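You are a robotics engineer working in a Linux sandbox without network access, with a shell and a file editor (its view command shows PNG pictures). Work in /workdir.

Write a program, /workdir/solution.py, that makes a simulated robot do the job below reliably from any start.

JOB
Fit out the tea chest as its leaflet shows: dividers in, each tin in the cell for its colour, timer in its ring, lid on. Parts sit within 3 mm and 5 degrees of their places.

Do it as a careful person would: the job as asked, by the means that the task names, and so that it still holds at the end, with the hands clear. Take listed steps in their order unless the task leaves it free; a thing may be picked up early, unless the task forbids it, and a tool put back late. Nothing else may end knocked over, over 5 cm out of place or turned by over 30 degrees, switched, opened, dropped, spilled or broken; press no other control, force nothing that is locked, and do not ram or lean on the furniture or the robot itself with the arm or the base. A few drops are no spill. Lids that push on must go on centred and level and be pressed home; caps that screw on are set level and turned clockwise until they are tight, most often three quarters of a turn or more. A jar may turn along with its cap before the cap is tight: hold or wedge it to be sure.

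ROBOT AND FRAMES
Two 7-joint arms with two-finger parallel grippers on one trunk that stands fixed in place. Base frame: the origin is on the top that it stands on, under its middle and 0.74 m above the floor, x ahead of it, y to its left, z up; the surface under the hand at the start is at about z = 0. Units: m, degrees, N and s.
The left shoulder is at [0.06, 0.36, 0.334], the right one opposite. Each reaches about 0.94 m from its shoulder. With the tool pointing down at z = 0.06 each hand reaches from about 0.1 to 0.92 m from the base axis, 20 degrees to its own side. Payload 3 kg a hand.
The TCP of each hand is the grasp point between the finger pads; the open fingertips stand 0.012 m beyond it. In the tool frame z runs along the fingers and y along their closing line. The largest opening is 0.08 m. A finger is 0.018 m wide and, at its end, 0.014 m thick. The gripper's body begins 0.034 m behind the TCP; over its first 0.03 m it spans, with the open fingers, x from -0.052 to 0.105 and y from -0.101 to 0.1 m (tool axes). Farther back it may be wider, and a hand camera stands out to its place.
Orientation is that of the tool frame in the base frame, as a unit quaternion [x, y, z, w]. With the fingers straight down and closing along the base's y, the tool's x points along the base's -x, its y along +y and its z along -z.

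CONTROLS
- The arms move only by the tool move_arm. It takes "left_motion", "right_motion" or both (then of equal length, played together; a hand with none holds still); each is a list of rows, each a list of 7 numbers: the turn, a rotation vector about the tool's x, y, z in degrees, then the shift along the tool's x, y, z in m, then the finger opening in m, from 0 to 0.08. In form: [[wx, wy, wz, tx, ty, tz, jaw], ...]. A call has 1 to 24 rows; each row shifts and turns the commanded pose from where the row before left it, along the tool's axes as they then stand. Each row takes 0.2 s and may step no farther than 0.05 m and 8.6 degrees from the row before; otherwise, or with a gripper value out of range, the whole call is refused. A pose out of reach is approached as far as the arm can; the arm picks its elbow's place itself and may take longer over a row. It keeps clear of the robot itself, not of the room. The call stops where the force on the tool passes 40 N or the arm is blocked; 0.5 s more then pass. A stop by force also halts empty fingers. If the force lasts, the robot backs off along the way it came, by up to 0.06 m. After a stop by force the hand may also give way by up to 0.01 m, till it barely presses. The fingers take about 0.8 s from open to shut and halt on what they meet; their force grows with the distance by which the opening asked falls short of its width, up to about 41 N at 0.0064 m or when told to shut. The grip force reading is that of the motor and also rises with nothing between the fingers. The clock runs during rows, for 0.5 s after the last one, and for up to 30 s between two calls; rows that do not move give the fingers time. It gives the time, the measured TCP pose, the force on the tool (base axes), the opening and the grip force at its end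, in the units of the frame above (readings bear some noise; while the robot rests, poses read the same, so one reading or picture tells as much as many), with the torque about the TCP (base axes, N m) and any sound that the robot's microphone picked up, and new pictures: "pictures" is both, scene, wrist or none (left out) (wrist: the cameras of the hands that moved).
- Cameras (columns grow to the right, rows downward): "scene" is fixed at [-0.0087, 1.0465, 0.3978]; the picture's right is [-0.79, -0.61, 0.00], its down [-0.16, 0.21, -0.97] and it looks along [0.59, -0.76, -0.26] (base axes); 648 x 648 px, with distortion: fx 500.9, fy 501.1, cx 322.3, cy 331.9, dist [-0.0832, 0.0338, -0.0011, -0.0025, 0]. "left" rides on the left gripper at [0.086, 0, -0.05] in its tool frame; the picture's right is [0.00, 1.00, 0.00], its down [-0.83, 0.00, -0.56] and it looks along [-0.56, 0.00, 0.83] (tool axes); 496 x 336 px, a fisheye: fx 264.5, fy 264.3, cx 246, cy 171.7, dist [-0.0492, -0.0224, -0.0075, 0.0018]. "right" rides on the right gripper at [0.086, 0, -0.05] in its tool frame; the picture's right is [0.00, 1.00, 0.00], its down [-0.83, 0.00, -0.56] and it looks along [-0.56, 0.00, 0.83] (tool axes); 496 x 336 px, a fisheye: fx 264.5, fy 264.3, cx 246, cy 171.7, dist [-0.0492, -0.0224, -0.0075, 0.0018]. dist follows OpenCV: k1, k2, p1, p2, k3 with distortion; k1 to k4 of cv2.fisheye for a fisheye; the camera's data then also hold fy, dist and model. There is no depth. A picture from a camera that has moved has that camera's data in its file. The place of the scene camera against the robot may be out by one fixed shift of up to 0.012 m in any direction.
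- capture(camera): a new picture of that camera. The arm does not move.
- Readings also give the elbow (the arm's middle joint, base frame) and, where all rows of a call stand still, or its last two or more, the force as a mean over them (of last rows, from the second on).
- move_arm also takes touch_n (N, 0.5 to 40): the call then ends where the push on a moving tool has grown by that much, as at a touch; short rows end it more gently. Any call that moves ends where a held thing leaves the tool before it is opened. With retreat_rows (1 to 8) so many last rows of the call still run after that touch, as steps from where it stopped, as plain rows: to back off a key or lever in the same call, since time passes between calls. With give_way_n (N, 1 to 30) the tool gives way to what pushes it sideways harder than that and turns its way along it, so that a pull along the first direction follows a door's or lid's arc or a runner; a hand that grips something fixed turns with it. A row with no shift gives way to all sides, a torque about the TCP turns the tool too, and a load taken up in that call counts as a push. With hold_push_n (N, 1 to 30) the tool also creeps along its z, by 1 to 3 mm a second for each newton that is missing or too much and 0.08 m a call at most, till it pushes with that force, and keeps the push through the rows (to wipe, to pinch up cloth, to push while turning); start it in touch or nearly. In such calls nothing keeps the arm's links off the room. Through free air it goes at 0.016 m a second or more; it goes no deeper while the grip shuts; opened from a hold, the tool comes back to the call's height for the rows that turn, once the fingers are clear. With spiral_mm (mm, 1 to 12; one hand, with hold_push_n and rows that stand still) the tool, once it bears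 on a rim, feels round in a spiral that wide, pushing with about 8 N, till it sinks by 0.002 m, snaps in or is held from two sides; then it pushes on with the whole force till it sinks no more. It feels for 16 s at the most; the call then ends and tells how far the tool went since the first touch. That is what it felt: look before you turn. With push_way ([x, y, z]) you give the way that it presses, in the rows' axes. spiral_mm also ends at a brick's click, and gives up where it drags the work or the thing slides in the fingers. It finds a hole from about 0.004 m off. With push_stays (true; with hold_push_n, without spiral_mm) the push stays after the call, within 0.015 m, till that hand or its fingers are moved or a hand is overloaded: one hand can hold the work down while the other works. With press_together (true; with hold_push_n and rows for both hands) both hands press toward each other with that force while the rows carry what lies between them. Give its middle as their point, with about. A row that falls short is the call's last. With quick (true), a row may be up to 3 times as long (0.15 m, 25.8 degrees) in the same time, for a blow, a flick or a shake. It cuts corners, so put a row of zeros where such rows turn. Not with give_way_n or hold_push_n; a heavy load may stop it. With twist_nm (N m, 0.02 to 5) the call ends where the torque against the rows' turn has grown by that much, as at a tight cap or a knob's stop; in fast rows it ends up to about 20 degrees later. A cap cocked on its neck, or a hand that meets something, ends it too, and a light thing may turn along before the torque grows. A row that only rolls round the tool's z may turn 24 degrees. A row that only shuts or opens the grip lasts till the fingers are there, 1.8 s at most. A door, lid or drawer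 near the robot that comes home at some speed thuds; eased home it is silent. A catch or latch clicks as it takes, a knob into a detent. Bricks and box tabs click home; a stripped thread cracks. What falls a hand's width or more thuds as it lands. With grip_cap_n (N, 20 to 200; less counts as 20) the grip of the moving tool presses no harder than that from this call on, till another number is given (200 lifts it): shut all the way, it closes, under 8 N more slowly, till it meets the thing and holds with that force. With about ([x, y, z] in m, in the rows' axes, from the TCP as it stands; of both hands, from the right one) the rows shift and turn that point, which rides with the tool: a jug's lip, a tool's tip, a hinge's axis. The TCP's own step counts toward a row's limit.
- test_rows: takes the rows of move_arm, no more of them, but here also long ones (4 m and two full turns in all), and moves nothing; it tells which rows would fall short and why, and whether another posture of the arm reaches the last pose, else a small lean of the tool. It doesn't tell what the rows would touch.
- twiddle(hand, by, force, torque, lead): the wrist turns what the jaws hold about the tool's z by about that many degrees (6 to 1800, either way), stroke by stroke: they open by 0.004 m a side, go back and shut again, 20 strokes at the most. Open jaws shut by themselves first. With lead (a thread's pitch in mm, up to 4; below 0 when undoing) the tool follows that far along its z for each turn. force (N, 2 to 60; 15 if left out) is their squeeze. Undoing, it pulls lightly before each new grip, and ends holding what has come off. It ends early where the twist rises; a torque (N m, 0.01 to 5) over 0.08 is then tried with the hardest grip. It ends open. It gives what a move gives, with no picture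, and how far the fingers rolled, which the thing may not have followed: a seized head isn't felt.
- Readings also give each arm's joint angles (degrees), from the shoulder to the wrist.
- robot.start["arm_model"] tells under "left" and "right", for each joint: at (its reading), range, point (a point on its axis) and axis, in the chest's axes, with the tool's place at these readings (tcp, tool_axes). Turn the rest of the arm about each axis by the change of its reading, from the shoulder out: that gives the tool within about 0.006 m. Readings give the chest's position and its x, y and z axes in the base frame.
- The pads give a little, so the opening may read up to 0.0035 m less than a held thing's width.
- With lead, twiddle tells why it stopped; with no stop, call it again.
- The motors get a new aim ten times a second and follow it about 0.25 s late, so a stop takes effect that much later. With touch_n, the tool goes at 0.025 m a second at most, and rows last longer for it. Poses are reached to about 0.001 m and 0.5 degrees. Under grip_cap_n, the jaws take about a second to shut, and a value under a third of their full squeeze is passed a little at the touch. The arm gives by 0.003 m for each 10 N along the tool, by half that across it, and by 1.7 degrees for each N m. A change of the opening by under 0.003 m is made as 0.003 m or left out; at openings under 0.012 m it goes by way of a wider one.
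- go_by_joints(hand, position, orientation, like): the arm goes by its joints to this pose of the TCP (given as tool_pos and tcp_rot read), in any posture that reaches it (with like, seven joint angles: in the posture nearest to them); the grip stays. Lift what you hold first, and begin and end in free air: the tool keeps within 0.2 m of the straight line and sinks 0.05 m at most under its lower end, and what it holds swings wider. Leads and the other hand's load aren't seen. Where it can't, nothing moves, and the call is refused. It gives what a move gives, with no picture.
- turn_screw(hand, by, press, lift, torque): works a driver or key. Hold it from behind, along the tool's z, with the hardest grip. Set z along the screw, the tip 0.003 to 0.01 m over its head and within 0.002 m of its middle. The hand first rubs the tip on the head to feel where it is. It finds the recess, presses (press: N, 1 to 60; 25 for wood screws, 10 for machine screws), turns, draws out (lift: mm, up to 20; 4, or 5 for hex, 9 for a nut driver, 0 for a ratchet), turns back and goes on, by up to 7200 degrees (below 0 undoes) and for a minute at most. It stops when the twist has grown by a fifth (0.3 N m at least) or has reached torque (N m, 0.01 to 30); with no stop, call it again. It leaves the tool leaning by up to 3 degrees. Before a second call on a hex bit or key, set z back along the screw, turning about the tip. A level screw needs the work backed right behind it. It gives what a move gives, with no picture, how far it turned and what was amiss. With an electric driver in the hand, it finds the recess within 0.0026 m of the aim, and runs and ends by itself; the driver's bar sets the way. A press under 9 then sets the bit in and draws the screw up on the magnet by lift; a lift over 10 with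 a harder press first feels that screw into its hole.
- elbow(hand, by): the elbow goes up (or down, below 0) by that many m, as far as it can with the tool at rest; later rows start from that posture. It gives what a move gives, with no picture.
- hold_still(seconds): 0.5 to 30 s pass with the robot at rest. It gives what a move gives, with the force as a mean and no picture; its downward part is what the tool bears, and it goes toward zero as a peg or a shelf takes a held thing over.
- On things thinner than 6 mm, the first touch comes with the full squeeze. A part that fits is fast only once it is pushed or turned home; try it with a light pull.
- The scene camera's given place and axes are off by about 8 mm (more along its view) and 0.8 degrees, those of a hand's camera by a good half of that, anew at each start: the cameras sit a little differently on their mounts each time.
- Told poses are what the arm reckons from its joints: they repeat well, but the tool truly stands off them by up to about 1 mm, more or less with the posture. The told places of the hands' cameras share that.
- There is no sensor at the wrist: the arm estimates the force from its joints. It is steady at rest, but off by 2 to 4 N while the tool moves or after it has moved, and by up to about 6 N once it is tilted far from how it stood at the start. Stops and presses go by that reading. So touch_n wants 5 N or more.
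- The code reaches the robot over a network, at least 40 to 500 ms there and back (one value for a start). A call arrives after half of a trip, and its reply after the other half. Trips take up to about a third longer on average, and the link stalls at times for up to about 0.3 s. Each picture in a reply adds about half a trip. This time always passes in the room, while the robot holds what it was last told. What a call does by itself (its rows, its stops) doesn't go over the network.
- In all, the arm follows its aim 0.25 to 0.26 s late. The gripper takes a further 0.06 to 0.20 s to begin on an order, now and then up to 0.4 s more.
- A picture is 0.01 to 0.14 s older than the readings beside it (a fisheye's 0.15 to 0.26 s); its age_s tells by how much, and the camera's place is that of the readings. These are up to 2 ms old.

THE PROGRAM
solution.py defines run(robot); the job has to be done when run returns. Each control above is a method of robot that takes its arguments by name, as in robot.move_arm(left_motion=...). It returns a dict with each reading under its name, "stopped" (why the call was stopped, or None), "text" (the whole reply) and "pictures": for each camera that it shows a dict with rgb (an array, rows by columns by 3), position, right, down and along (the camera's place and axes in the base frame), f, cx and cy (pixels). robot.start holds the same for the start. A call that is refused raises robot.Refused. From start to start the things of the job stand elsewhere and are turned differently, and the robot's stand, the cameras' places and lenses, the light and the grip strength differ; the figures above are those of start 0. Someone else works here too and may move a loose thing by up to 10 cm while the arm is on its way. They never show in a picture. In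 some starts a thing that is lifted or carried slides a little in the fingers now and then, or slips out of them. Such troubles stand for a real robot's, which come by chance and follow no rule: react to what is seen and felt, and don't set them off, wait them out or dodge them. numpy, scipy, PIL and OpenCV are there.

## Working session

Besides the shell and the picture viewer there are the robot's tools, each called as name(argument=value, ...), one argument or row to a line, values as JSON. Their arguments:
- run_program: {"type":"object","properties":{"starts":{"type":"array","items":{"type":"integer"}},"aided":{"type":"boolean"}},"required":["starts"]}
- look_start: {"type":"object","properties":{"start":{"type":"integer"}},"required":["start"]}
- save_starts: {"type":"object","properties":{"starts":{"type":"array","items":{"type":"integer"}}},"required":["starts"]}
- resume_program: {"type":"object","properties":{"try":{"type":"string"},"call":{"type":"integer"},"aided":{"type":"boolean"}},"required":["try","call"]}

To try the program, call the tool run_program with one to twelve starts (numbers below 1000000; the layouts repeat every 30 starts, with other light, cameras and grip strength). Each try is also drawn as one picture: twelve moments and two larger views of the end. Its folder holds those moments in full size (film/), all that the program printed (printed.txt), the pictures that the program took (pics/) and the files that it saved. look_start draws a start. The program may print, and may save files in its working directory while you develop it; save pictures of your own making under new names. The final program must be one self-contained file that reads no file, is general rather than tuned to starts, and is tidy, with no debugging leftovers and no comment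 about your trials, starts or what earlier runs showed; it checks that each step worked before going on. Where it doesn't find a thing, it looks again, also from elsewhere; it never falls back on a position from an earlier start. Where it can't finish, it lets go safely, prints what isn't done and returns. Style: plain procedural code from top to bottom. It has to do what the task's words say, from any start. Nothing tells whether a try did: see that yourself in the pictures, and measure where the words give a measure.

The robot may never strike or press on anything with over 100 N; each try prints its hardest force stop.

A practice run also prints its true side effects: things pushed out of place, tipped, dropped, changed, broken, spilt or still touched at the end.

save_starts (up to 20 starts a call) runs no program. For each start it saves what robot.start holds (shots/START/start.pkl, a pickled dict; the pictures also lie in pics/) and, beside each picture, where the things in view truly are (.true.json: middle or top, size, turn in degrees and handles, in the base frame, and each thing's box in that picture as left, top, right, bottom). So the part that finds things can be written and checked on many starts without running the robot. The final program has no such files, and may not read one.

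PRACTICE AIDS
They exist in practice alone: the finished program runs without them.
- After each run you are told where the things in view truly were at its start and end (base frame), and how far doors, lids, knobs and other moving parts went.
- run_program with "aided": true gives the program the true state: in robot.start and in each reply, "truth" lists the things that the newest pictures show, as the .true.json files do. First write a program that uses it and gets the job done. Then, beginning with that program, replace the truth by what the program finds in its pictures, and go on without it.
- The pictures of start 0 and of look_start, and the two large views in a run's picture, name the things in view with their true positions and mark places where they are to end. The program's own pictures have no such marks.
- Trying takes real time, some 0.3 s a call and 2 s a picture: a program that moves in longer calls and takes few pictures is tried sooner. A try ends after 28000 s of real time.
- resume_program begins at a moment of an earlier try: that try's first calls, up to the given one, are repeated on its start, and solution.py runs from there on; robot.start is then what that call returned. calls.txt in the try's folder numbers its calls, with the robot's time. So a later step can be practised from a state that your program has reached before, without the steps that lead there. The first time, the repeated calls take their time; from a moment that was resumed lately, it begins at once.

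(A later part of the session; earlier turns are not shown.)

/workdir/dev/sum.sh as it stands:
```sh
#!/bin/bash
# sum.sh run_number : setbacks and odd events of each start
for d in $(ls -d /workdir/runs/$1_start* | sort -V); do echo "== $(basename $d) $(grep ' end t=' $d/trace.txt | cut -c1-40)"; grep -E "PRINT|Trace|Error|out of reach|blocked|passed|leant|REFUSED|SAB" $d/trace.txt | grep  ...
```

run_program(
  starts=[40,43,44,45,46,47,48,49,50,52],
  aided=true,
)

```text
start 40: the program ran to its end; ended at 971 s after 453 calls; force stops 0; side effects: none; picture: runs/021_start40/film.png
truly, at the start (base frame, m): tea chest middle [0.316, 0.142, 0.031], turned -91.0 degrees; long divider middle [0.23, -0.239, 0.029], turned -73.0 degrees; short divider middle [0.265, -0.185, 0.029], turned 17.0 degrees; short divider middle [0.313, -0.17, 0.029], turned 17.0 degrees; red tea tin middle [0.379, 0.54, 0.041], turned -21.0 degrees; green tea tin middle [0.289, 0.503, 0.041], turned -156.0 degrees; blue tea tin middle [0.475, 0.441, 0.045], turned 155.0 degrees; yellow tea tin middle [0.207, 0.508, 0.045], turned -47.0 degrees; black tea tin middle [0.407, 0.424, 0.041], turned 105.0 degrees; orange tea tin middle [0.262, 0.385, 0.041], turned -78.0 degrees; sand timer middle [0.322, -0.293, 0.039], turned -73.0 degrees; tea chest lid middle [0.424, -0.169, 0.034], turned -73.0 degrees; tea chest leaflet middle [0.563, 0.133, 0.133], turned -85.0 degrees; parts tray middle [0.345, 0.465, 0.007], turned -78.0 degrees; filter hopper middle [0.93, 0.14, 0.313], turned 40.0 degrees; filter jug lid middle [0.93, 0.14, 0.393], turned 40.0 degrees
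truly, at the end (base frame, m): tea chest middle [0.316, 0.142, 0.031], turned -91.0 degrees; long divider middle [0.317, 0.166, 0.035], turned -91.0 degrees; short divider middle [0.318, 0.196, 0.035], turned 89.0 degrees; short divider middle [0.317, 0.136, 0.035], turned 89.0 degrees; red tea tin middle [0.347, 0.225, 0.047], turned -91.0 degrees; green tea tin middle [0.346, 0.166, 0.047], turned 179.0 degrees; blue tea tin middle [0.347, 0.106, 0.047], turned -1.0 degrees; yellow tea tin middle [0.292, 0.299, 0.035], turned -85.0 degrees; black tea tin middle [0.407, 0.424, 0.041], turned 105.0 degrees; orange tea tin middle [0.262, 0.385, 0.041], turned -78.0 degrees; sand timer middle [0.322, -0.293, 0.039], turned -73.0 degrees; tea chest lid middle [0.424, -0.169, 0.034], turned -73.0 degrees
15 setbacks; ['Not done: yellow tin, black tin, orange tin, timer, lid']

start 43: the program ran to its end; ended at 1147 s after 529 calls; force stops 1, the hardest at 40 N; side effects: none; picture: runs/021_start43/film.png
truly, at the start (base frame, m): tea chest middle [0.295, -0.05, 0.031], turned -90.0 degrees; long divider middle [0.228, -0.423, 0.029], turned -76.0 degrees; short divider middle [0.266, -0.371, 0.029], turned 14.0 degrees; short divider middle [0.315, -0.358, 0.029], turned 14.0 degrees; red tea tin middle [0.432, 0.328, 0.041], turned -77.0 degrees; green tea tin middle [0.341, 0.306, 0.041], turned -77.0 degrees; blue tea tin middle [0.455, 0.235, 0.041], turned -77.0 degrees; yellow tea tin middle [0.233, 0.32, 0.041], turned -154.0 degrees; black tea tin middle [0.376, 0.201, 0.041], turned -84.0 degrees; orange tea tin middle [0.272, 0.191, 0.041], turned -77.0 degrees; sand timer middle [0.318, -0.481, 0.039], turned -76.0 degrees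; tea chest lid middle [0.425, -0.364, 0.034], turned -76.0 degrees; tea chest leaflet middle [0.581, -0.07, 0.133], turned -88.0 degrees; parts tray middle [0.353, 0.273, 0.007], turned -77.0 degrees; parts tray middle [0.352, -0.393, 0.01], turned -76.0 degrees; instant coffee jar lid middle [0.92, 0.22, 0.256], turned 180.0 degrees
truly, at the end (base frame, m): tea chest middle [0.295, -0.05, 0.031], turned -90.0 degrees; long divider middle [0.295, -0.026, 0.035], turned 90.0 degrees; red tea tin middle [0.326, 0.034, 0.047], turned -180.0 degrees; green tea tin middle [0.325, -0.026, 0.047], turned 180.0 degrees; yellow tea tin middle [0.265, 0.035, 0.047], turned 90.0 degrees; black tea tin middle [0.265, -0.026, 0.047], turned 180.0 degrees; sand timer middle [0.295, -0.15, 0.045], turned 30.0 degrees; tea chest lid middle [0.295, -0.026, 0.084], turned -90.0 degrees
1 setbacks; ['The chest is fitted out.']

start 44: the program ran to its end; ended at 934 s after 496 calls; force stops 0; side effects: none; picture: runs/021_start44/film.png
truly, at the start (base frame, m): tea chest middle [0.334, 0.048, 0.031], turned -86.0 degrees; long divider middle [0.233, -0.298, 0.029], turned -77.0 degrees; short divider middle [0.272, -0.245, 0.029], turned 13.0 degrees; short divider middle [0.321, -0.234, 0.029], turned 13.0 degrees; red tea tin middle [0.415, 0.463, 0.041], turned 48.0 degrees; green tea tin middle [0.318, 0.431, 0.041], turned -83.0 degrees; blue tea tin middle [0.446, 0.324, 0.041], turned -78.0 degrees; yellow tea tin middle [0.234, 0.416, 0.041], turned 134.0 degrees; black tea tin middle [0.367, 0.341, 0.041], turned 171.0 degrees; orange tea tin middle [0.262, 0.285, 0.041], turned -78.0 degrees; sand timer middle [0.323, -0.357, 0.039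], turned -77.0 degrees; tea chest lid middle [0.431, -0.24, 0.034], turned -77.0 degrees; tea chest leaflet middle [0.59, 0.053, 0.133], turned -88.0 degrees; parts tray middle [0.345, 0.365, 0.007], turned -78.0 degrees; parts tray middle [0.358, -0.268, 0.01], turned -77.0 degrees
truly, at the end (base frame, m): tea chest middle [0.334, 0.048, 0.031], turned -85.0 degrees; long divider middle [0.333, 0.072, 0.035], turned -86.0 degrees; red tea tin middle [0.358, 0.134, 0.047], turned 5.0 degrees; green tea tin middle [0.363, 0.074, 0.047], turned -176.0 degrees; yellow tea tin middle [0.299, 0.129, 0.047], turned 4.0 degrees; black tea tin middle [0.302, 0.069, 0.047], turned 94.0 degrees; sand timer middle [0.342, -0.052, 0.045], turned 17.0 degrees; tea chest lid middle [0.333, 0.072, 0.084], turned -86.0 degrees
0 setbacks; ['The chest is fitted out.']

start 45: the program ran to its end; ended at 1022 s after 496 calls; force stops 0; side effects: none; picture: runs/021_start45/film.png
truly, at the start (base frame, m): tea chest middle [0.336, 0.002, 0.031], turned -86.0 degrees; long divider middle [0.233, -0.382, 0.029], turned -75.0 degrees; short divider middle [0.271, -0.329, 0.029], turned 15.0 degrees; short divider middle [0.319, -0.316, 0.029], turned 15.0 degrees; red tea tin middle [0.482, 0.388, 0.041], turned 31.0 degrees; green tea tin middle [0.348, 0.373, 0.041], turned -42.0 degrees; blue tea tin middle [0.472, 0.278, 0.041], turned -80.0 degrees; yellow tea tin middle [0.27, 0.339, 0.041], turned -80.0 degrees; black tea tin middle [0.378, 0.285, 0.041], turned -93.0 degrees; orange tea tin middle [0.287, 0.244, 0.041], turned -80.0 degrees; sand timer middle [0.323, -0.439, 0.039], turned -76.0 degrees; tea chest lid middle [0.43, -0.321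, 0.034], turned -75.0 degrees; parts tray middle [0.372, 0.322, 0.007], turned -80.0 degrees; tea chest leaflet middle [0.583, -0.025, 0.133], turned -87.0 degrees; instant coffee jar lid middle [0.92, 0.27, 0.256], turned 180.0 degrees; instant coffee jar middle [0.92, 0.27, 0.19], turned 180.0 degrees
truly, at the end (base frame, m): tea chest middle [0.336, 0.002, 0.031], turned -86.0 degrees; long divider middle [0.334, 0.026, 0.035], turned 94.0 degrees; red tea tin middle [0.361, 0.088, 0.047], turned -86.0 degrees; green tea tin middle [0.365, 0.028, 0.047], turned -86.0 degrees; yellow tea tin middle [0.301, 0.084, 0.047], turned -176.0 degrees; black tea tin middle [0.303, 0.025, 0.047], turned -176.0 degrees; sand timer middle [0.343, -0.098, 0.045], turned 36.0 degrees; tea chest lid middle [0.334, 0.025, 0.084], turned -86.0 degrees
0 setbacks; ['The chest is fitted out.']

start 46: the program ran to its end; ended at 1079 s after 532 calls; force stops 2, the hardest at 43 N; side effects: none; picture: runs/021_start46/film.png
truly, at the start (base frame, m): tea chest middle [0.319, 0.049, 0.031], turned -87.0 degrees; long divider middle [0.215, -0.3, 0.029], turned -77.0 degrees; short divider middle [0.254, -0.248, 0.029], turned 13.0 degrees; short divider middle [0.303, -0.237, 0.029], turned 13.0 degrees; red tea tin middle [0.417, 0.483, 0.041], turned 13.0 degrees; green tea tin middle [0.334, 0.398, 0.041], turned -78.0 degrees; blue tea tin middle [0.483, 0.336, 0.041], turned 19.0 degrees; yellow tea tin middle [0.249, 0.385, 0.041], turned 173.0 degrees; black tea tin middle [0.354, 0.305, 0.041], turned -78.0 degrees; orange tea tin middle [0.262, 0.285, 0.041], turned -78.0 degrees; sand timer middle [0.303, -0.36, 0.039], turned -77.0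 degrees; tea chest lid middle [0.413, -0.244, 0.034], turned -77.0 degrees; tea chest leaflet middle [0.575, 0.046, 0.133], turned -89.0 degrees; parts tray middle [0.345, 0.365, 0.007], turned -78.0 degrees; parts tray middle [0.339, -0.271, 0.01], turned -77.0 degrees; filter hopper middle [0.93, 0.04, 0.313], turned 40.0 degrees
truly, at the end (base frame, m): tea chest middle [0.319, 0.049, 0.031], turned -87.0 degrees; long divider middle [0.318, 0.073, 0.035], turned -87.0 degrees; red tea tin middle [0.344, 0.134, 0.047], turned -87.0 degrees; green tea tin middle [0.348, 0.075, 0.047], turned -177.0 degrees; yellow tea tin middle [0.284, 0.131, 0.047], turned 93.0 degrees; black tea tin middle [0.288, 0.072, 0.047], turned -177.0 degrees; sand timer middle [0.325, -0.052, 0.045], turned 16.0 degrees; tea chest lid middle [0.318, 0.073, 0.084], turned -87.0 degrees
1 setbacks; ['The chest is fitted out.']

start 47: the program ran to its end; ended at 1174 s after 515 calls; force stops 0; side effects: none; picture: runs/021_start47/film.png
truly, at the start (base frame, m): tea chest middle [0.326, 0.098, 0.031], turned -97.0 degrees; long divider middle [0.227, -0.282, 0.029], turned -75.0 degrees; short divider middle [0.265, -0.229, 0.029], turned 15.0 degrees; short divider middle [0.314, -0.217, 0.029], turned 15.0 degrees; red tea tin middle [0.403, 0.538, 0.045], turned 85.0 degrees; green tea tin middle [0.314, 0.499, 0.041], turned 79.0 degrees; blue tea tin middle [0.436, 0.466, 0.041], turned 22.0 degrees; yellow tea tin middle [0.232, 0.438, 0.041], turned -79.0 degrees; black tea tin middle [0.342, 0.363, 0.041], turned -79.0 degrees; orange tea tin middle [0.25, 0.344, 0.041], turned -78.0 degrees; sand timer middle [0.394, -0.355, 0.039],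 turned -155.0 degrees; tea chest lid middle [0.424, -0.221, 0.034], turned -75.0 degrees; tea chest leaflet middle [0.577, 0.075, 0.133], turned -87.0 degrees; parts tray middle [0.334, 0.423, 0.007], turned -79.0 degrees; filter hopper middle [0.93, 0.09, 0.313], turned 40.0 degrees; filter jug lid middle [0.93, 0.09, 0.393], turned 40.0 degrees
truly, at the end (base frame, m): tea chest middle [0.326, 0.098, 0.031], turned -97.0 degrees; long divider middle [0.329, 0.121, 0.035], turned -97.0 degrees; red tea tin middle [0.366, 0.178, 0.047], turned -97.0 degrees; green tea tin middle [0.359, 0.118, 0.047], turned -7.0 degrees; yellow tea tin middle [0.306, 0.184, 0.047], turned 173.0 degrees; black tea tin middle [0.3, 0.126, 0.047], turned 173.0 degrees; sand timer middle [0.314, -0.002, 0.045], turned -57.0 degrees; tea chest lid middle [0.329, 0.121, 0.084], turned -97.0 degrees
0 setbacks; ['The chest is fitted out.']

start 48: the program ran to its end; ended at 1269 s after 1662 calls; force stops 0; side effects: none; picture: runs/021_start48/film.png
truly, at the start (base frame, m): tea chest middle [0.348, -0.058, 0.031], turned -95.0 degrees; long divider middle [0.218, -0.401, 0.029], turned -78.0 degrees; short divider middle [0.258, -0.35, 0.029], turned 12.0 degrees; short divider middle [0.306, -0.339, 0.029], turned 12.0 degrees; red tea tin middle [0.421, 0.367, 0.041], turned 7.0 degrees; green tea tin middle [0.328, 0.305, 0.041], turned 66.0 degrees; blue tea tin middle [0.476, 0.276, 0.041], turned -112.0 degrees; yellow tea tin middle [0.253, 0.287, 0.041], turned -79.0 degrees; black tea tin middle [0.364, 0.211, 0.041], turned -79.0 degrees; orange tea tin middle [0.272, 0.193, 0.041], turned -79.0 degrees; sand timer middle [0.325,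 -0.494, 0.039], turned -124.0 degrees; tea chest lid middle [0.417, -0.348, 0.034], turned -78.0 degrees; tea chest leaflet middle [0.581, -0.059, 0.133], turned -90.0 degrees; parts tray middle [0.356, 0.272, 0.007], turned -79.0 degrees; filter hopper middle [0.93, -0.06, 0.313], turned 40.0 degrees; filter jug lid middle [0.93, -0.06, 0.393], turned 40.0 degrees
truly, at the end (base frame, m): tea chest middle [0.348, -0.058, 0.031], turned -95.0 degrees; long divider middle [0.329, -0.016, 0.064], turned 33.0 degrees; short divider middle [0.258, -0.35, 0.029], turned 12.0 degrees; short divider middle [0.307, -0.339, 0.029], turned 12.0 degrees; green tea tin middle [0.328, 0.305, 0.041], turned 66.0 degrees; blue tea tin middle [0.476, 0.276, 0.041], turned -112.0 degrees; yellow tea tin middle [0.253, 0.287, 0.041], turned -79.0 degrees; black tea tin middle [0.364, 0.211, 0.041], turned -79.0 degrees; orange tea tin middle [0.272, 0.193, 0.041], turned -79.0 degrees; sand timer middle [0.325, -0.494, 0.039], turned -124.0 degrees; tea chest lid middle [0.417, -0.348, 0.034], turned -78.0 degrees
12 setbacks; ['Not done: long divider, first short divider, second short divider, red tin, green tin, blue tin, yellow tin, black tin, orange tin, timer, lid']

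start 49: the program ran to its end; ended at 1066 s after 512 calls; force stops 0; side effects: none; picture: runs/021_start49/film.png
truly, at the start (base frame, m): tea chest middle [0.295, 0.05, 0.031], turned -90.0 degrees; long divider middle [0.223, -0.342, 0.029], turned -74.0 degrees; short divider middle [0.308, -0.274, 0.029], turned 16.0 degrees; red tea tin middle [0.422, 0.481, 0.041], turned -158.0 degrees; green tea tin middle [0.331, 0.41, 0.041], turned -93.0 degrees; blue tea tin middle [0.464, 0.358, 0.041], turned -11.0 degrees; yellow tea tin middle [0.225, 0.402, 0.041], turned 26.0 degrees; black tea tin middle [0.354, 0.305, 0.041], turned -78.0 degrees; orange tea tin middle [0.262, 0.285, 0.041], turned -78.0 degrees; sand timer middle [0.407, -0.403, 0.039], turned 20.0 degrees; tea chest lid middle [0.418, -0.274, 0.034], turned -74.0 degrees; tea chest leaflet middle [0.562, 0.026, 0.133], turned -86.0 degrees; filter hopper middle [0.93, 0.04, 0.313], turned 40.0 degrees; water filter jug middle [0.946, 0.054, 0.225], turned 40.0 degrees; filter jug lid middle [0.93, 0.04, 0.393], turned 40.0 degrees; parts tray middle [0.345, 0.365, 0.007], turned -78.0 degrees
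truly, at the end (base frame, m): tea chest middle [0.295, 0.05, 0.031], turned -90.0 degrees; long divider middle [0.296, 0.074, 0.035], turned 90.0 degrees; short divider middle [0.296, 0.104, 0.035], turned 90.0 degrees; red tea tin middle [0.325, 0.133, 0.047], turned 90.0 degrees; green tea tin middle [0.326, 0.074, 0.047], turned -180.0 degrees; yellow tea tin middle [0.266, 0.134, 0.047], turned -90.0 degrees; black tea tin middle [0.265, 0.074, 0.047], turned -180.0 degrees; sand timer middle [0.295, -0.05, 0.045], turned 110.0 degrees; tea chest lid middle [0.295, 0.074, 0.084], turned -90.0 degrees
0 setbacks; ['The chest is fitted out.']

start 50: the program ran to its end; ended at 854 s after 590 calls; force stops 0; side effects: none; picture: runs/021_start50/film.png
truly, at the start (base frame, m): tea chest middle [0.295, 0.15, 0.031], turned -90.0 degrees; long divider middle [0.216, -0.2, 0.029], turned -80.0 degrees; short divider middle [0.257, -0.149, 0.029], turned 10.0 degrees; short divider middle [0.306, -0.14, 0.029], turned 10.0 degrees; red tea tin middle [0.419, 0.581, 0.046], turned -118.0 degrees; green tea tin middle [0.329, 0.563, 0.041], turned -79.0 degrees; blue tea tin middle [0.446, 0.424, 0.041], turned -78.0 degrees; yellow tea tin middle [0.242, 0.479, 0.041], turned -78.0 degrees; black tea tin middle [0.354, 0.405, 0.041], turned -78.0 degrees; orange tea tin middle [0.262, 0.385, 0.041], turned -78.0 degrees; sand timer middle [0.302, -0.263, 0.039], turned -80.0 degrees; tea chest lid middle [0.416, -0.153, 0.034], turned -80.0 degrees; tea chest leaflet middle [0.59, 0.132, 0.133], turned -91.0 degrees; parts tray middle [0.345, 0.465, 0.007], turned -78.0 degrees; filter hopper middle [0.93, 0.14, 0.313], turned 40.0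 degrees; filter jug lid middle [0.93, 0.14, 0.393], turned 40.0 degrees
truly, at the end (base frame, m): tea chest middle [0.295, 0.15, 0.031], turned -90.0 degrees; long divider middle [0.295, 0.174, 0.035], turned -90.0 degrees; short divider middle [0.296, 0.144, 0.035], turned 90.0 degrees; short divider middle [0.296, 0.205, 0.035], turned 90.0 degrees; red tea tin middle [0.325, 0.234, 0.047], turned 180.0 degrees; green tea tin middle [0.325, 0.175, 0.047], turned -180.0 degrees; blue tea tin middle [0.325, 0.114, 0.047], turned 180.0 degrees; yellow tea tin middle [0.264, 0.235, 0.047], turned -180.0 degrees; black tea tin middle [0.264, 0.175, 0.047], turned 180.0 degrees; orange tea tin middle [0.247, 0.376, 0.031], turned -115.0 degrees; sand timer middle [0.301, -0.263, 0.039], turned -79.0 degrees; tea chest lid middle [0.416, -0.153, 0.034], turned -79.0 degrees
13 setbacks; ['Not done: orange tin, timer, lid']

start 52: the program ran to its end; ended at 1158 s after 520 calls; force stops 0; side effects: none; picture: runs/021_start52/film.png
truly, at the start (base frame, m): tea chest middle [0.371, -0.053, 0.031], turned -84.0 degrees; long divider middle [0.221, -0.416, 0.029], turned -78.0 degrees; short divider middle [0.262, -0.365, 0.029], turned 12.0 degrees; short divider middle [0.311, -0.355, 0.029], turned 12.0 degrees; red tea tin middle [0.482, 0.335, 0.041], turned -72.0 degrees; green tea tin middle [0.337, 0.338, 0.041], turned -6.0 degrees; blue tea tin middle [0.5, 0.222, 0.041], turned -22.0 degrees; yellow tea tin middle [0.256, 0.294, 0.041], turned 127.0 degrees; black tea tin middle [0.399, 0.265, 0.041], turned -162.0 degrees; orange tea tin middle [0.284, 0.186, 0.041], turned -82.0 degrees; sand timer middle [0.309,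 -0.478, 0.039], turned -78.0 degrees; tea chest lid middle [0.421, -0.365, 0.034], turned -78.0 degrees; tea chest leaflet middle [0.589, -0.077, 0.133], turned -90.0 degrees; instant coffee jar lid middle [0.92, 0.22, 0.256], turned 180.0 degrees; parts tray middle [0.373, 0.26, 0.007], turned -82.0 degrees; parts tray middle [0.347, -0.39, 0.01], turned -78.0 degrees
truly, at the end (base frame, m): tea chest middle [0.371, -0.053, 0.031], turned -84.0 degrees; long divider middle [0.369, -0.029, 0.035], turned 96.0 degrees; red tea tin middle [0.392, 0.033, 0.047], turned -84.0 degrees; green tea tin middle [0.399, -0.025, 0.047], turned -85.0 degrees; yellow tea tin middle [0.333, 0.028, 0.047], turned 95.0 degrees; black tea tin middle [0.338, -0.031, 0.047], turned 96.0 degrees; sand timer middle [0.38, -0.153, 0.045], turned 17.0 degrees; tea chest lid middle [0.369, -0.03, 0.084], turned -84.0 degrees
0 setbacks; ['The chest is fitted out.']
```

```bash
cd /workdir; N=7 W=150 dev/sum.sh 021 | grep -v "^== 021_start4[4579]\|^== 021_start52"; for s in 40 48 50; do echo == $s; grep -A14 -m1 "held thing left" runs/021_start$s/trace.txt | cut -c1-130 | grep -v "\- pick_up\|joints"; done
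```

```text
== 021_start40 453  end t=971 real 1526
241  PRINT red tin: the red tin slipped out of the fingers
301  PRINT green tin: the green tin slipped out of the fingers
352  PRINT blue tin: the blue tin is not where it was
409  PRINT yellow tin: the yellow tin is not where it was
439  PRINT yellow tin: the yellow tin slipped out of the fingers
452  PRINT yellow tin: there is no way to take hold of the yellow tin
453  PRINT Not done: yellow tin, black tin, orange tin, timer, lid
== 021_start43 529  end t=1147 real 1851
333  PRINT yellow tin: the yellow tin slipped out of the fingers
513  !! right  the force on the tool passed its limit at 40 N (the reading  [0.5, -3.4, -0.9] [0.2979, -0.0255, 0.107] 0.0275
== 021_start46 532  end t=1079 real 1767
238  PRINT red tin: the red tin is not where it was
271  !! left  the force on the tool passed its limit at 40 N (the reading  [-2.3, -0.2, 1.3] [0.3441, 0.1356, 0.0819] 0.0333
517  !! right  the force on the tool passed its limit at 43 N (the reading  [0.8, 1.7, -3.0] [0.3217, 0.0727, 0.1057] 0.0277
== 021_start48 1662  end t=1269 real 3050
101  PRINT long divider: the long divider slipped out of the fingers
281  PRINT long divider: there is no way to take hold of the long divider
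1662  PRINT Not done: long divider, first short divider, second short divider, red tin, green tin, blue tin, yellow tin, black tin, orange tin, timer,
== 021_start50 590  end t=854 real 1490
252  PRINT red tin: the red tin slipped out of the fingers
433  PRINT orange tin: the orange tin slipped out of the fingers
459  PRINT orange tin: there is no way to take hold of the orange tin
590  PRINT Not done: orange tin, timer, lid
== 40
241  !! left  the held thing left the tool; the commanded pose is now the  [0.0, -0.1, 0.2] [0.3788, 0.5395, 0.1723] 0.0
241  PRINT red tin: the red tin slipped out of the fingers
241 > red tin 1 t=544 real 889
250  fit [244, 247, 250] green tin 0.99 d(0.3 0.1 -0.3 | 0.3 0.0 0.0)
250  fit [244, 247, 250] blue tin 0.71 d(0.5 -0.0 0.3 | 0.7 -0.0 0.1)
250  fit [244, 247, 250] black tin 0.93 d(-0.0 0.3 -0.1 | -0.6 0.0 0.0)
250  search [244, 247, 250] red tin 0.99 (381.7 540.7 3.2 | 65.4 -0.3 0.2)
254  plan_grasp left #11 cramp 0 s0 [50. 10.  0.] open 0.052
257  fit [257] red tin 0.93 d(0.2 -0.1 -0.5 | -0.3 -0.1 -0.0)
259  fit [259] red tin 0.88 d(0.1 0.0 -0.2 | 0.0 -0.1 -0.0)
261  set_jaw 0.0333
263  - line_up
266  fit [266] chest 0.92 d(0.9 0.1 -0.1 | 0.0 -0.1 0.1)
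266  fit [266] red tin 0.89 d(0.8 -0.6 -3.9 | -2.3 -0.6 -0.0)
== 48
101  !! right  the held thing left the tool; the commanded pose is now the  [-0.8, 1.5, 0.6] [0.3697, -0.0091, 0.1488] 0.0
101  PRINT long divider: the long divider slipped out of the fingers
101 > long divider 1 t=261 real 432
110  search [104, 107, 110] long divider 0.41 NO
118  travel FAILED left (261.0 316.3 200.7 | 100.0 -10.0 -180.0)
128  travel FAILED left (191.9 196.6 200.7 | -160.0 -10.0 -180.0)
131  fit [122, 125, 131] green tin 0.75 d(0.1 -0.2 0.0 | -0.0 -0.0 -0.0)
131  fit [122, 125, 131] yellow tin 0.74 d(0.5 -0.1 -0.2 | 0.5 0.1 -0.1)
131  fit [122, 125, 131] black tin 0.93 d(0.3 -0.2 -0.0 | -0.6 0.1 -0.0)
131  fit [122, 125, 131] orange tin 0.92 d(-0.1 0.1 0.5 | -0.6 0.1 0.1)
131  search [122, 125, 131] long divider 0.64 NO
140  search [134, 137, 140] long divider 0.96 (675.7 197.3 45.8 | -178.8 -31.3 2.3)
== 50
252  !! left  the held thing left the tool; the commanded pose is now the  [0.0, 0.9, -0.3] [0.4163, 0.5796, 0.1736] 0.0
252  PRINT red tin: the red tin slipped out of the fingers
252 > red tin 1 t=502 real 847
261  fit [255, 258, 261] green tin 0.80 d(-0.2 0.2 0.1 | 0.9 0.1 -0.0)
261  search [255, 258, 261] red tin 0.87 (409.9 576.5 7.6 | -23.2 8.6 -0.1)
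265  plan_grasp left #13 cramp 0 s0 [-8. 18.  2.] open 0.052
268  fit [268] red tin 0.75 d(-0.3 0.5 0.6 | -1.6 0.2 0.3)
270  fit [270] red tin 0.82 d(0.1 0.3 0.3 | 0.0 0.3 0.0)
272  set_jaw 0.0328
274  - line_up
277  fit [277] chest 0.97 d(0.1 0.3 0.4 | -0.2 -0.1 -0.1)
277  fit [277] red tin 0.96 d(1.7 0.2 -1.4 | 2.1 -0.5 -0.2)
281  fit [281] chest 0.94 d(0.0 -0.2 -0.0 | 0.1 -0.1 -0.1)
281  fit [281] red tin 0.94 d(-0.2 0.0 -0.1 | 0.4 0.2 0.1)
```

```bash
cd /workdir && ls && wc -l src/* && cat dev/build.sh && cat src/a_head.py src/b_shapes.py
```

```text
dev
pics
runs
shots
solution.py
src
start0
v
   96 src/a_head.py
  129 src/b_shapes.py
  244 src/c_fit.py
  174 src/d_search.py
  127 src/e_arms.py
  172 src/f_plan.py
  107 src/g_look.py
  189 src/h_work.py
 1238 total
#!/bin/bash
# build.sh [hook files...]
cd /workdir; rm -f solution.py
for f in src/[a-z]_*.py; do cat $f >> solution.py; printf '\n\n' >> solution.py; done
for f in "$@"; do cat $f >> solution.py; printf '\n\n' >> solution.py; done
python - <<'P'
s=open('/workdir/solution.py').read().rstrip('\n')+'\n'; open('/workdir/solution.py','w').write(s); compile(s,'solution.py','exec'); print(s.count('\n'),'lines')
P
"""Fit out the tea chest as its leaflet shows: dividers, tins, timer, lid.

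Each thing is modelled as a few convex solids. The hand cameras find it by its
colours and then fit the model's edges to the pictures. A part is fitted again
in the hand, together with the chest, just before it is set in.

Poses are 4 x 4 matrices in metres; the models' measures are in millimetres.
"""
import contextlib
import itertools

import cv2
import numpy as np
from numpy.linalg import inv, norm
from scipy.linalg import block_diag
from scipy.spatial import ConvexHull
from scipy.spatial.transform import Rotation

MM = 0.001
HANDS = ('left', 'right')
OTHER = {'left': 'right', 'right': 'left'}
SIDE = {'left': 1, 'right': -1}

# The leaflet's steps in their order: each part and its seat (x, y, z) in the
# chest's frame, where x runs toward the ring and y toward the back.
STEPS = {
    'long divider': (0, 0, 10),
    'first short divider': (-30.1, 0, 10),
    'second short divider': (30.1, 0, 10),
    'red tin': (-60.2, 30.1, 10),
    'green tin': (0, 30.1, 10),
    'blue tin': (60.2, 30.1, 10),
    'yellow tin': (-60.2, -30.1, 10),
    'black tin': (0, -30.1, 10),
    'orange tin': (60.2, -30.1, 10),
    'timer': (124.1, 0, 10),
    'lid': (0, 0, 54),
}
TINS = [name for name in STEPS if name.endswith('tin')]

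# The materials' colours, once a picture is balanced on the table's own ('ground').
COLOURS = {
    'ground': (140, 145, 125), 'paper': (165, 155, 141), 'floor': (112, 91, 83), 'dark': (76, 49, 36),
    'light': (112, 84, 52), 'brass': (160, 118, 46), 'sand': (128, 91, 95), 'red': (118, 36, 33),
    'green': (42, 80, 40), 'blue': (40, 59, 102), 'yellow': (152, 118, 26), 'black': (38, 36, 35), 'orange': (155, 73, 22),
}


class Setback(Exception):
    """Something did not go as planned; the step is taken up again from how things then stand."""


# ---------------------------------------------------------------- geometry

def frame(position=(0, 0, 0), yaw=0.0, pitch=0.0, roll=0.0):
    pose = np.eye(4)
    pose[:3, :3] = Rotation.from_euler('ZYX', [yaw, pitch, roll], degrees=True).as_matrix()
    pose[:3, 3] = position
    return pose


def twist(six):
    """The pose for a shift and a rotation vector."""
    pose = np.eye(4)
    pose[:3, :3] = Rotation.from_rotvec(six[3:]).as_matrix()
    pose[:3, 3] = six[:3]
    return pose


def untwist(pose):
    return np.concatenate([pose[:3, 3], Rotation.from_matrix(pose[:3, :3]).as_rotvec()])


def apply(pose, points):
    return points @ pose[:3, :3].T + pose[:3, 3]


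def shifted(pose, x=0.0, y=0.0, z=0.0):
    moved = pose.copy()
    moved[:3, 3] += (x, y, z)
    return moved


def apart(one, other):
    """The distance (m) and the angle (degrees) between two poses."""
    six = untwist(inv(one) @ other)
    return norm(six[:3]), np.degrees(norm(six[3:]))


def heading(pose):
    return np.degrees(np.arctan2(pose[1, 0], pose[0, 0]))


def spread(shift_mm, turn_degrees):
    """Standard deviations for the six parts of a twist."""
    return np.concatenate([np.broadcast_to(shift_mm, 3) * MM, np.radians(np.broadcast_to(turn_degrees, 3))])
# ------------------------------------------------------------------ models

def solid(corners_mm, material):
    """A convex solid. Edges of the material 'unsure' are never measured."""
    corners = np.array(corners_mm, float) * MM
    hull = ConvexHull(corners)
    planes, face = np.unique(np.round(hull.equations, 6) + 0.0, axis=0, return_inverse=True)
    face = face.ravel()
    edges = np.array([(*np.delete(triangle, k), face[i], face[j])
                      for i, triangle in enumerate(hull.simplices)
                      for k, j in enumerate(hull.neighbors[i]) if i < j and face[i] != face[j]])
    wire = np.vstack([np.linspace(corners[a], corners[b], 2 + int(norm(corners[a] - corners[b]) / 0.005))
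                      for a, b in edges[:, :2]])
    _, distinct = np.unique(np.round(wire / 0.003), axis=0, return_index=True)
    middle = (corners.min(0) + corners.max(0)) / 2
    return {'corners': corners, 'planes': planes, 'edges': edges, 'wire': wire[distinct], 'material': material,
            'middle': middle, 'radius': norm(corners - middle, axis=1).max()}


def box(xs, ys, zs):
    return list(itertools.product(xs, ys, zs))


def lathe(profile, sides=24):
    """Corners of a round body from its (radius, height) pairs."""
    grown = 2 / (1 + np.cos(np.pi / sides))
    return [(grown * radius * np.cos(angle), grown * radius * np.sin(angle), z)
            for radius, z in profile for angle in np.arange(sides) * 2 * np.pi / sides]


def chest_model():
    solids = [solid(box((-97.45, 97.45), (-67.55, 67.55), (2, 10)), 'dark'),
              solid(box((97.45, 145), (-30.1, 30.1), (2, 9.7)), 'dark'),
              solid(box((-22, 22), (-68, -67.5), (17, 47)), 'unsure')]
    for side in (-1, 1):
        solids.append(solid(box((-97.45, 97.45), (side * 61.1, side * 67.55), (2.1, 53.9)), 'dark'))
        solids.append(solid(box((side * 91.1, side * 97.45), (-61.1, 61.1), (2.1, 53.9)), 'dark'))
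        for span in ((-90.2, -32.8), (-27.4, 27.4), (32.8, 90.2)):
            solids.append(solid(box(span, (side * 58.25, side * 61), (10, 61.3)), 'light'))
        for span in ((-60.2, -2.7), (2.7, 60.2)):
            solids.append(solid(box((side * 88.25, side * 91), span, (10, 61.3)), 'light'))
    ring = ((15.2, 9.7), (16.7, 9.7), (16.7, 22.6), (15.95, 23.1), (15.2, 22.6))
    for angles in np.radians([(start, start + 18) for start in range(0, 360, 18)]):
        solids.append(solid([(124.1 + r * np.cos(a), r * np.sin(a), z) for a in angles for r, z in ring], 'brass'))
    return solids


def divider_model(pieces, clips):
    """From its pieces (x span, z span); the tray's clips hide its foot at two places."""
    solids = []
    for span, (low, high) in pieces:
        solids.append(solid(box(span, (-2, 2), (low, min(high, 46.7))), 'light'))
        if high > 46.7:
            solids.append(solid(box(span, (-2, 2), (46.7, high)), 'dark'))
    return solids + [solid(box((x - 9, x + 9), (-2.2, 2.2), (0, 16)), 'unsure') for x in (-clips, clips)]


def tin_model(colour):
    """Body, cap, collar, the labels' print and the labels."""
    bulges = [np.array(way) / norm(way) * 3.5 + 22.5 for way in box((0, 1), (0, 1), (0, 1))[1:-1]]
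    body = [np.multiply(signs, bulge + (1, 1, 0)) + (0, 0, 26)
            for signs in box((-1, 1), (-1, 1), (-1, 1)) for bulge in bulges]
    solids = [solid(body, colour), solid(lathe([(17, 55.5), (17, 72), (16, 73)]), colour),
              solid(lathe([(17, 52), (17, 55.5)]), 'unsure'),
              solid(box((-16, 16), (-27.2, 27.2), (24, 32)), 'unsure'), solid(box((-27.2, 27.2), (-16, 16), (24, 32)), 'unsure')]
    for face in ((-27.1, -27), (27, 27.1)):
        solids += [solid(box((-20, 20), face, (21, 35)), 'paper'), solid(box(face, (-20, 20), (21, 35)), 'paper')]
    return solids


def lid_model():
    return [solid(box((-97.3, 97.3), (-67.3, 67.3), (0, 37)), 'dark'),
            solid(lathe([(14, 54), (14, 58), (12, 60)]), 'brass'),
            solid(lathe([(14, 37), (14, 54)]), 'unsure')]


def timer_model():
    """Two caps and the sand; the glass between them hardly shows."""
    return [solid(lathe([(13, 64), (13, 69), (12, 70)]), 'brass'),
            solid(lathe([(12, 0), (13, 1), (13, 6)]), 'brass'),
            solid(lathe([(11, 6), (11, 10)]), 'unsure'),
            solid(lathe([(7, 10), (8.5, 14), (7.7, 18), (3.5, 24)]), 'sand')]


def leaflet_model():
    """A leaning board with its two large dark prints, given by their corners across and up the board."""
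    prints = ([(41, 13), (41, 80), (140, 80), (140, 13)], [(-149, 28), (-135, 85), (-67, 72), (-62, 44), (-80, 14)])
    return [solid([(x, y, z) for x in (-210, 210) for y, z in ((-96, 0), (97, 0), (97, 265), (90, 265))], 'ground'),
            *(solid([(x, y + 0.575 * up, 0.819 * up) for x, up in corners for y in (-96.5, -93)], 'dark') for corners in prints)]


def hand_model(opening):
    """The fingers come first, then the body, the camera and the wrist."""
    solids = []
    for side in (-1, 1):
        tip, knuckle = side * (opening / MM / 2 + np.array([(0, 14.5), (0, 28)]))
        solids.append(solid(box((-9.5, 9.5), tip, (-11, 12.5)), 'unsure'))
        solids.append(solid(box((-10, 10), tip, (-10,)) + box((-12, 12), knuckle, (-38,)), 'unsure'))
    return solids + HAND_BODY


HAND_BODY = [solid(box((-32, 32), (-102, 102), (-105, -35)), 'unsure'),
             solid(box((-53, -30), (-45, 45), (-85, -42)), 'unsure'),
             solid(box((30, 106), (-25, 25), (-85, -34)), 'unsure'),
             solid(lathe([(50, -100), (65, -190), (65, -290)], 12), 'unsure')]
LONG_PIECES = [((-91, 91), (0, 25)), ((-91, -32.7), (25, 50)), ((-27.5, 27.5), (25, 50)), ((32.7, 91), (25, 50))]
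SHORT_PIECES = [((-60.8, 60.8), (25, 50)), ((-60.8, -2.6), (0, 25)), ((2.6, 60.8), (0, 25))]
MODELS = {
    'chest': chest_model(),
    'long divider': divider_model(LONG_PIECES, 55),
    'first short divider': divider_model(SHORT_PIECES, 36),
    'second short divider': divider_model(SHORT_PIECES, 36),
    **{name: tin_model(name.split()[0]) for name in TINS},
    'timer': timer_model(),
    'lid': lid_model(),
    'leaflet': leaflet_model(),
}
# Coarser shapes, for keeping clear of things.
BULK = {
    **{name: [solid(np.vstack([part['corners'] for part in solids]) / MM, 'unsure')] for name, solids in MODELS.items()},
    **{name: [solid(box((-27, 27), (-27, 27), (0, 52)), 'unsure'), solid(lathe([(17, 52), (17, 73)], 16), 'unsure')]
       for name in TINS},
    'leaflet': [solid([(x, y, z) for x in (-222, 222) for y, z in ((-104, 0), (105, 0), (105, 277), (88, 277))], 'unsure')],
    'lid': [MODELS['lid'][0], solid(lathe([(14, 37), (14, 60)], 16), 'unsure')],
    'chest': [solid(box(xs, ys, (0, top)), 'unsure') for xs, ys, top in (
        ((-97.4, 97.4), (-67.4, 67.4), 10), ((97.4, 145), (-30, 30), 10), ((107, 141), (-17, 17), 23.5),
        ((-97.4, -88.4), (-67.4, 67.4), 62), ((88.4, 97.4), (-67.4, 67.4), 62),
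        ((-97.4, 97.4), (-67.4, -58.4), 62), ((-97.4, 97.4), (58.4, 67.4), 62))],
}
```

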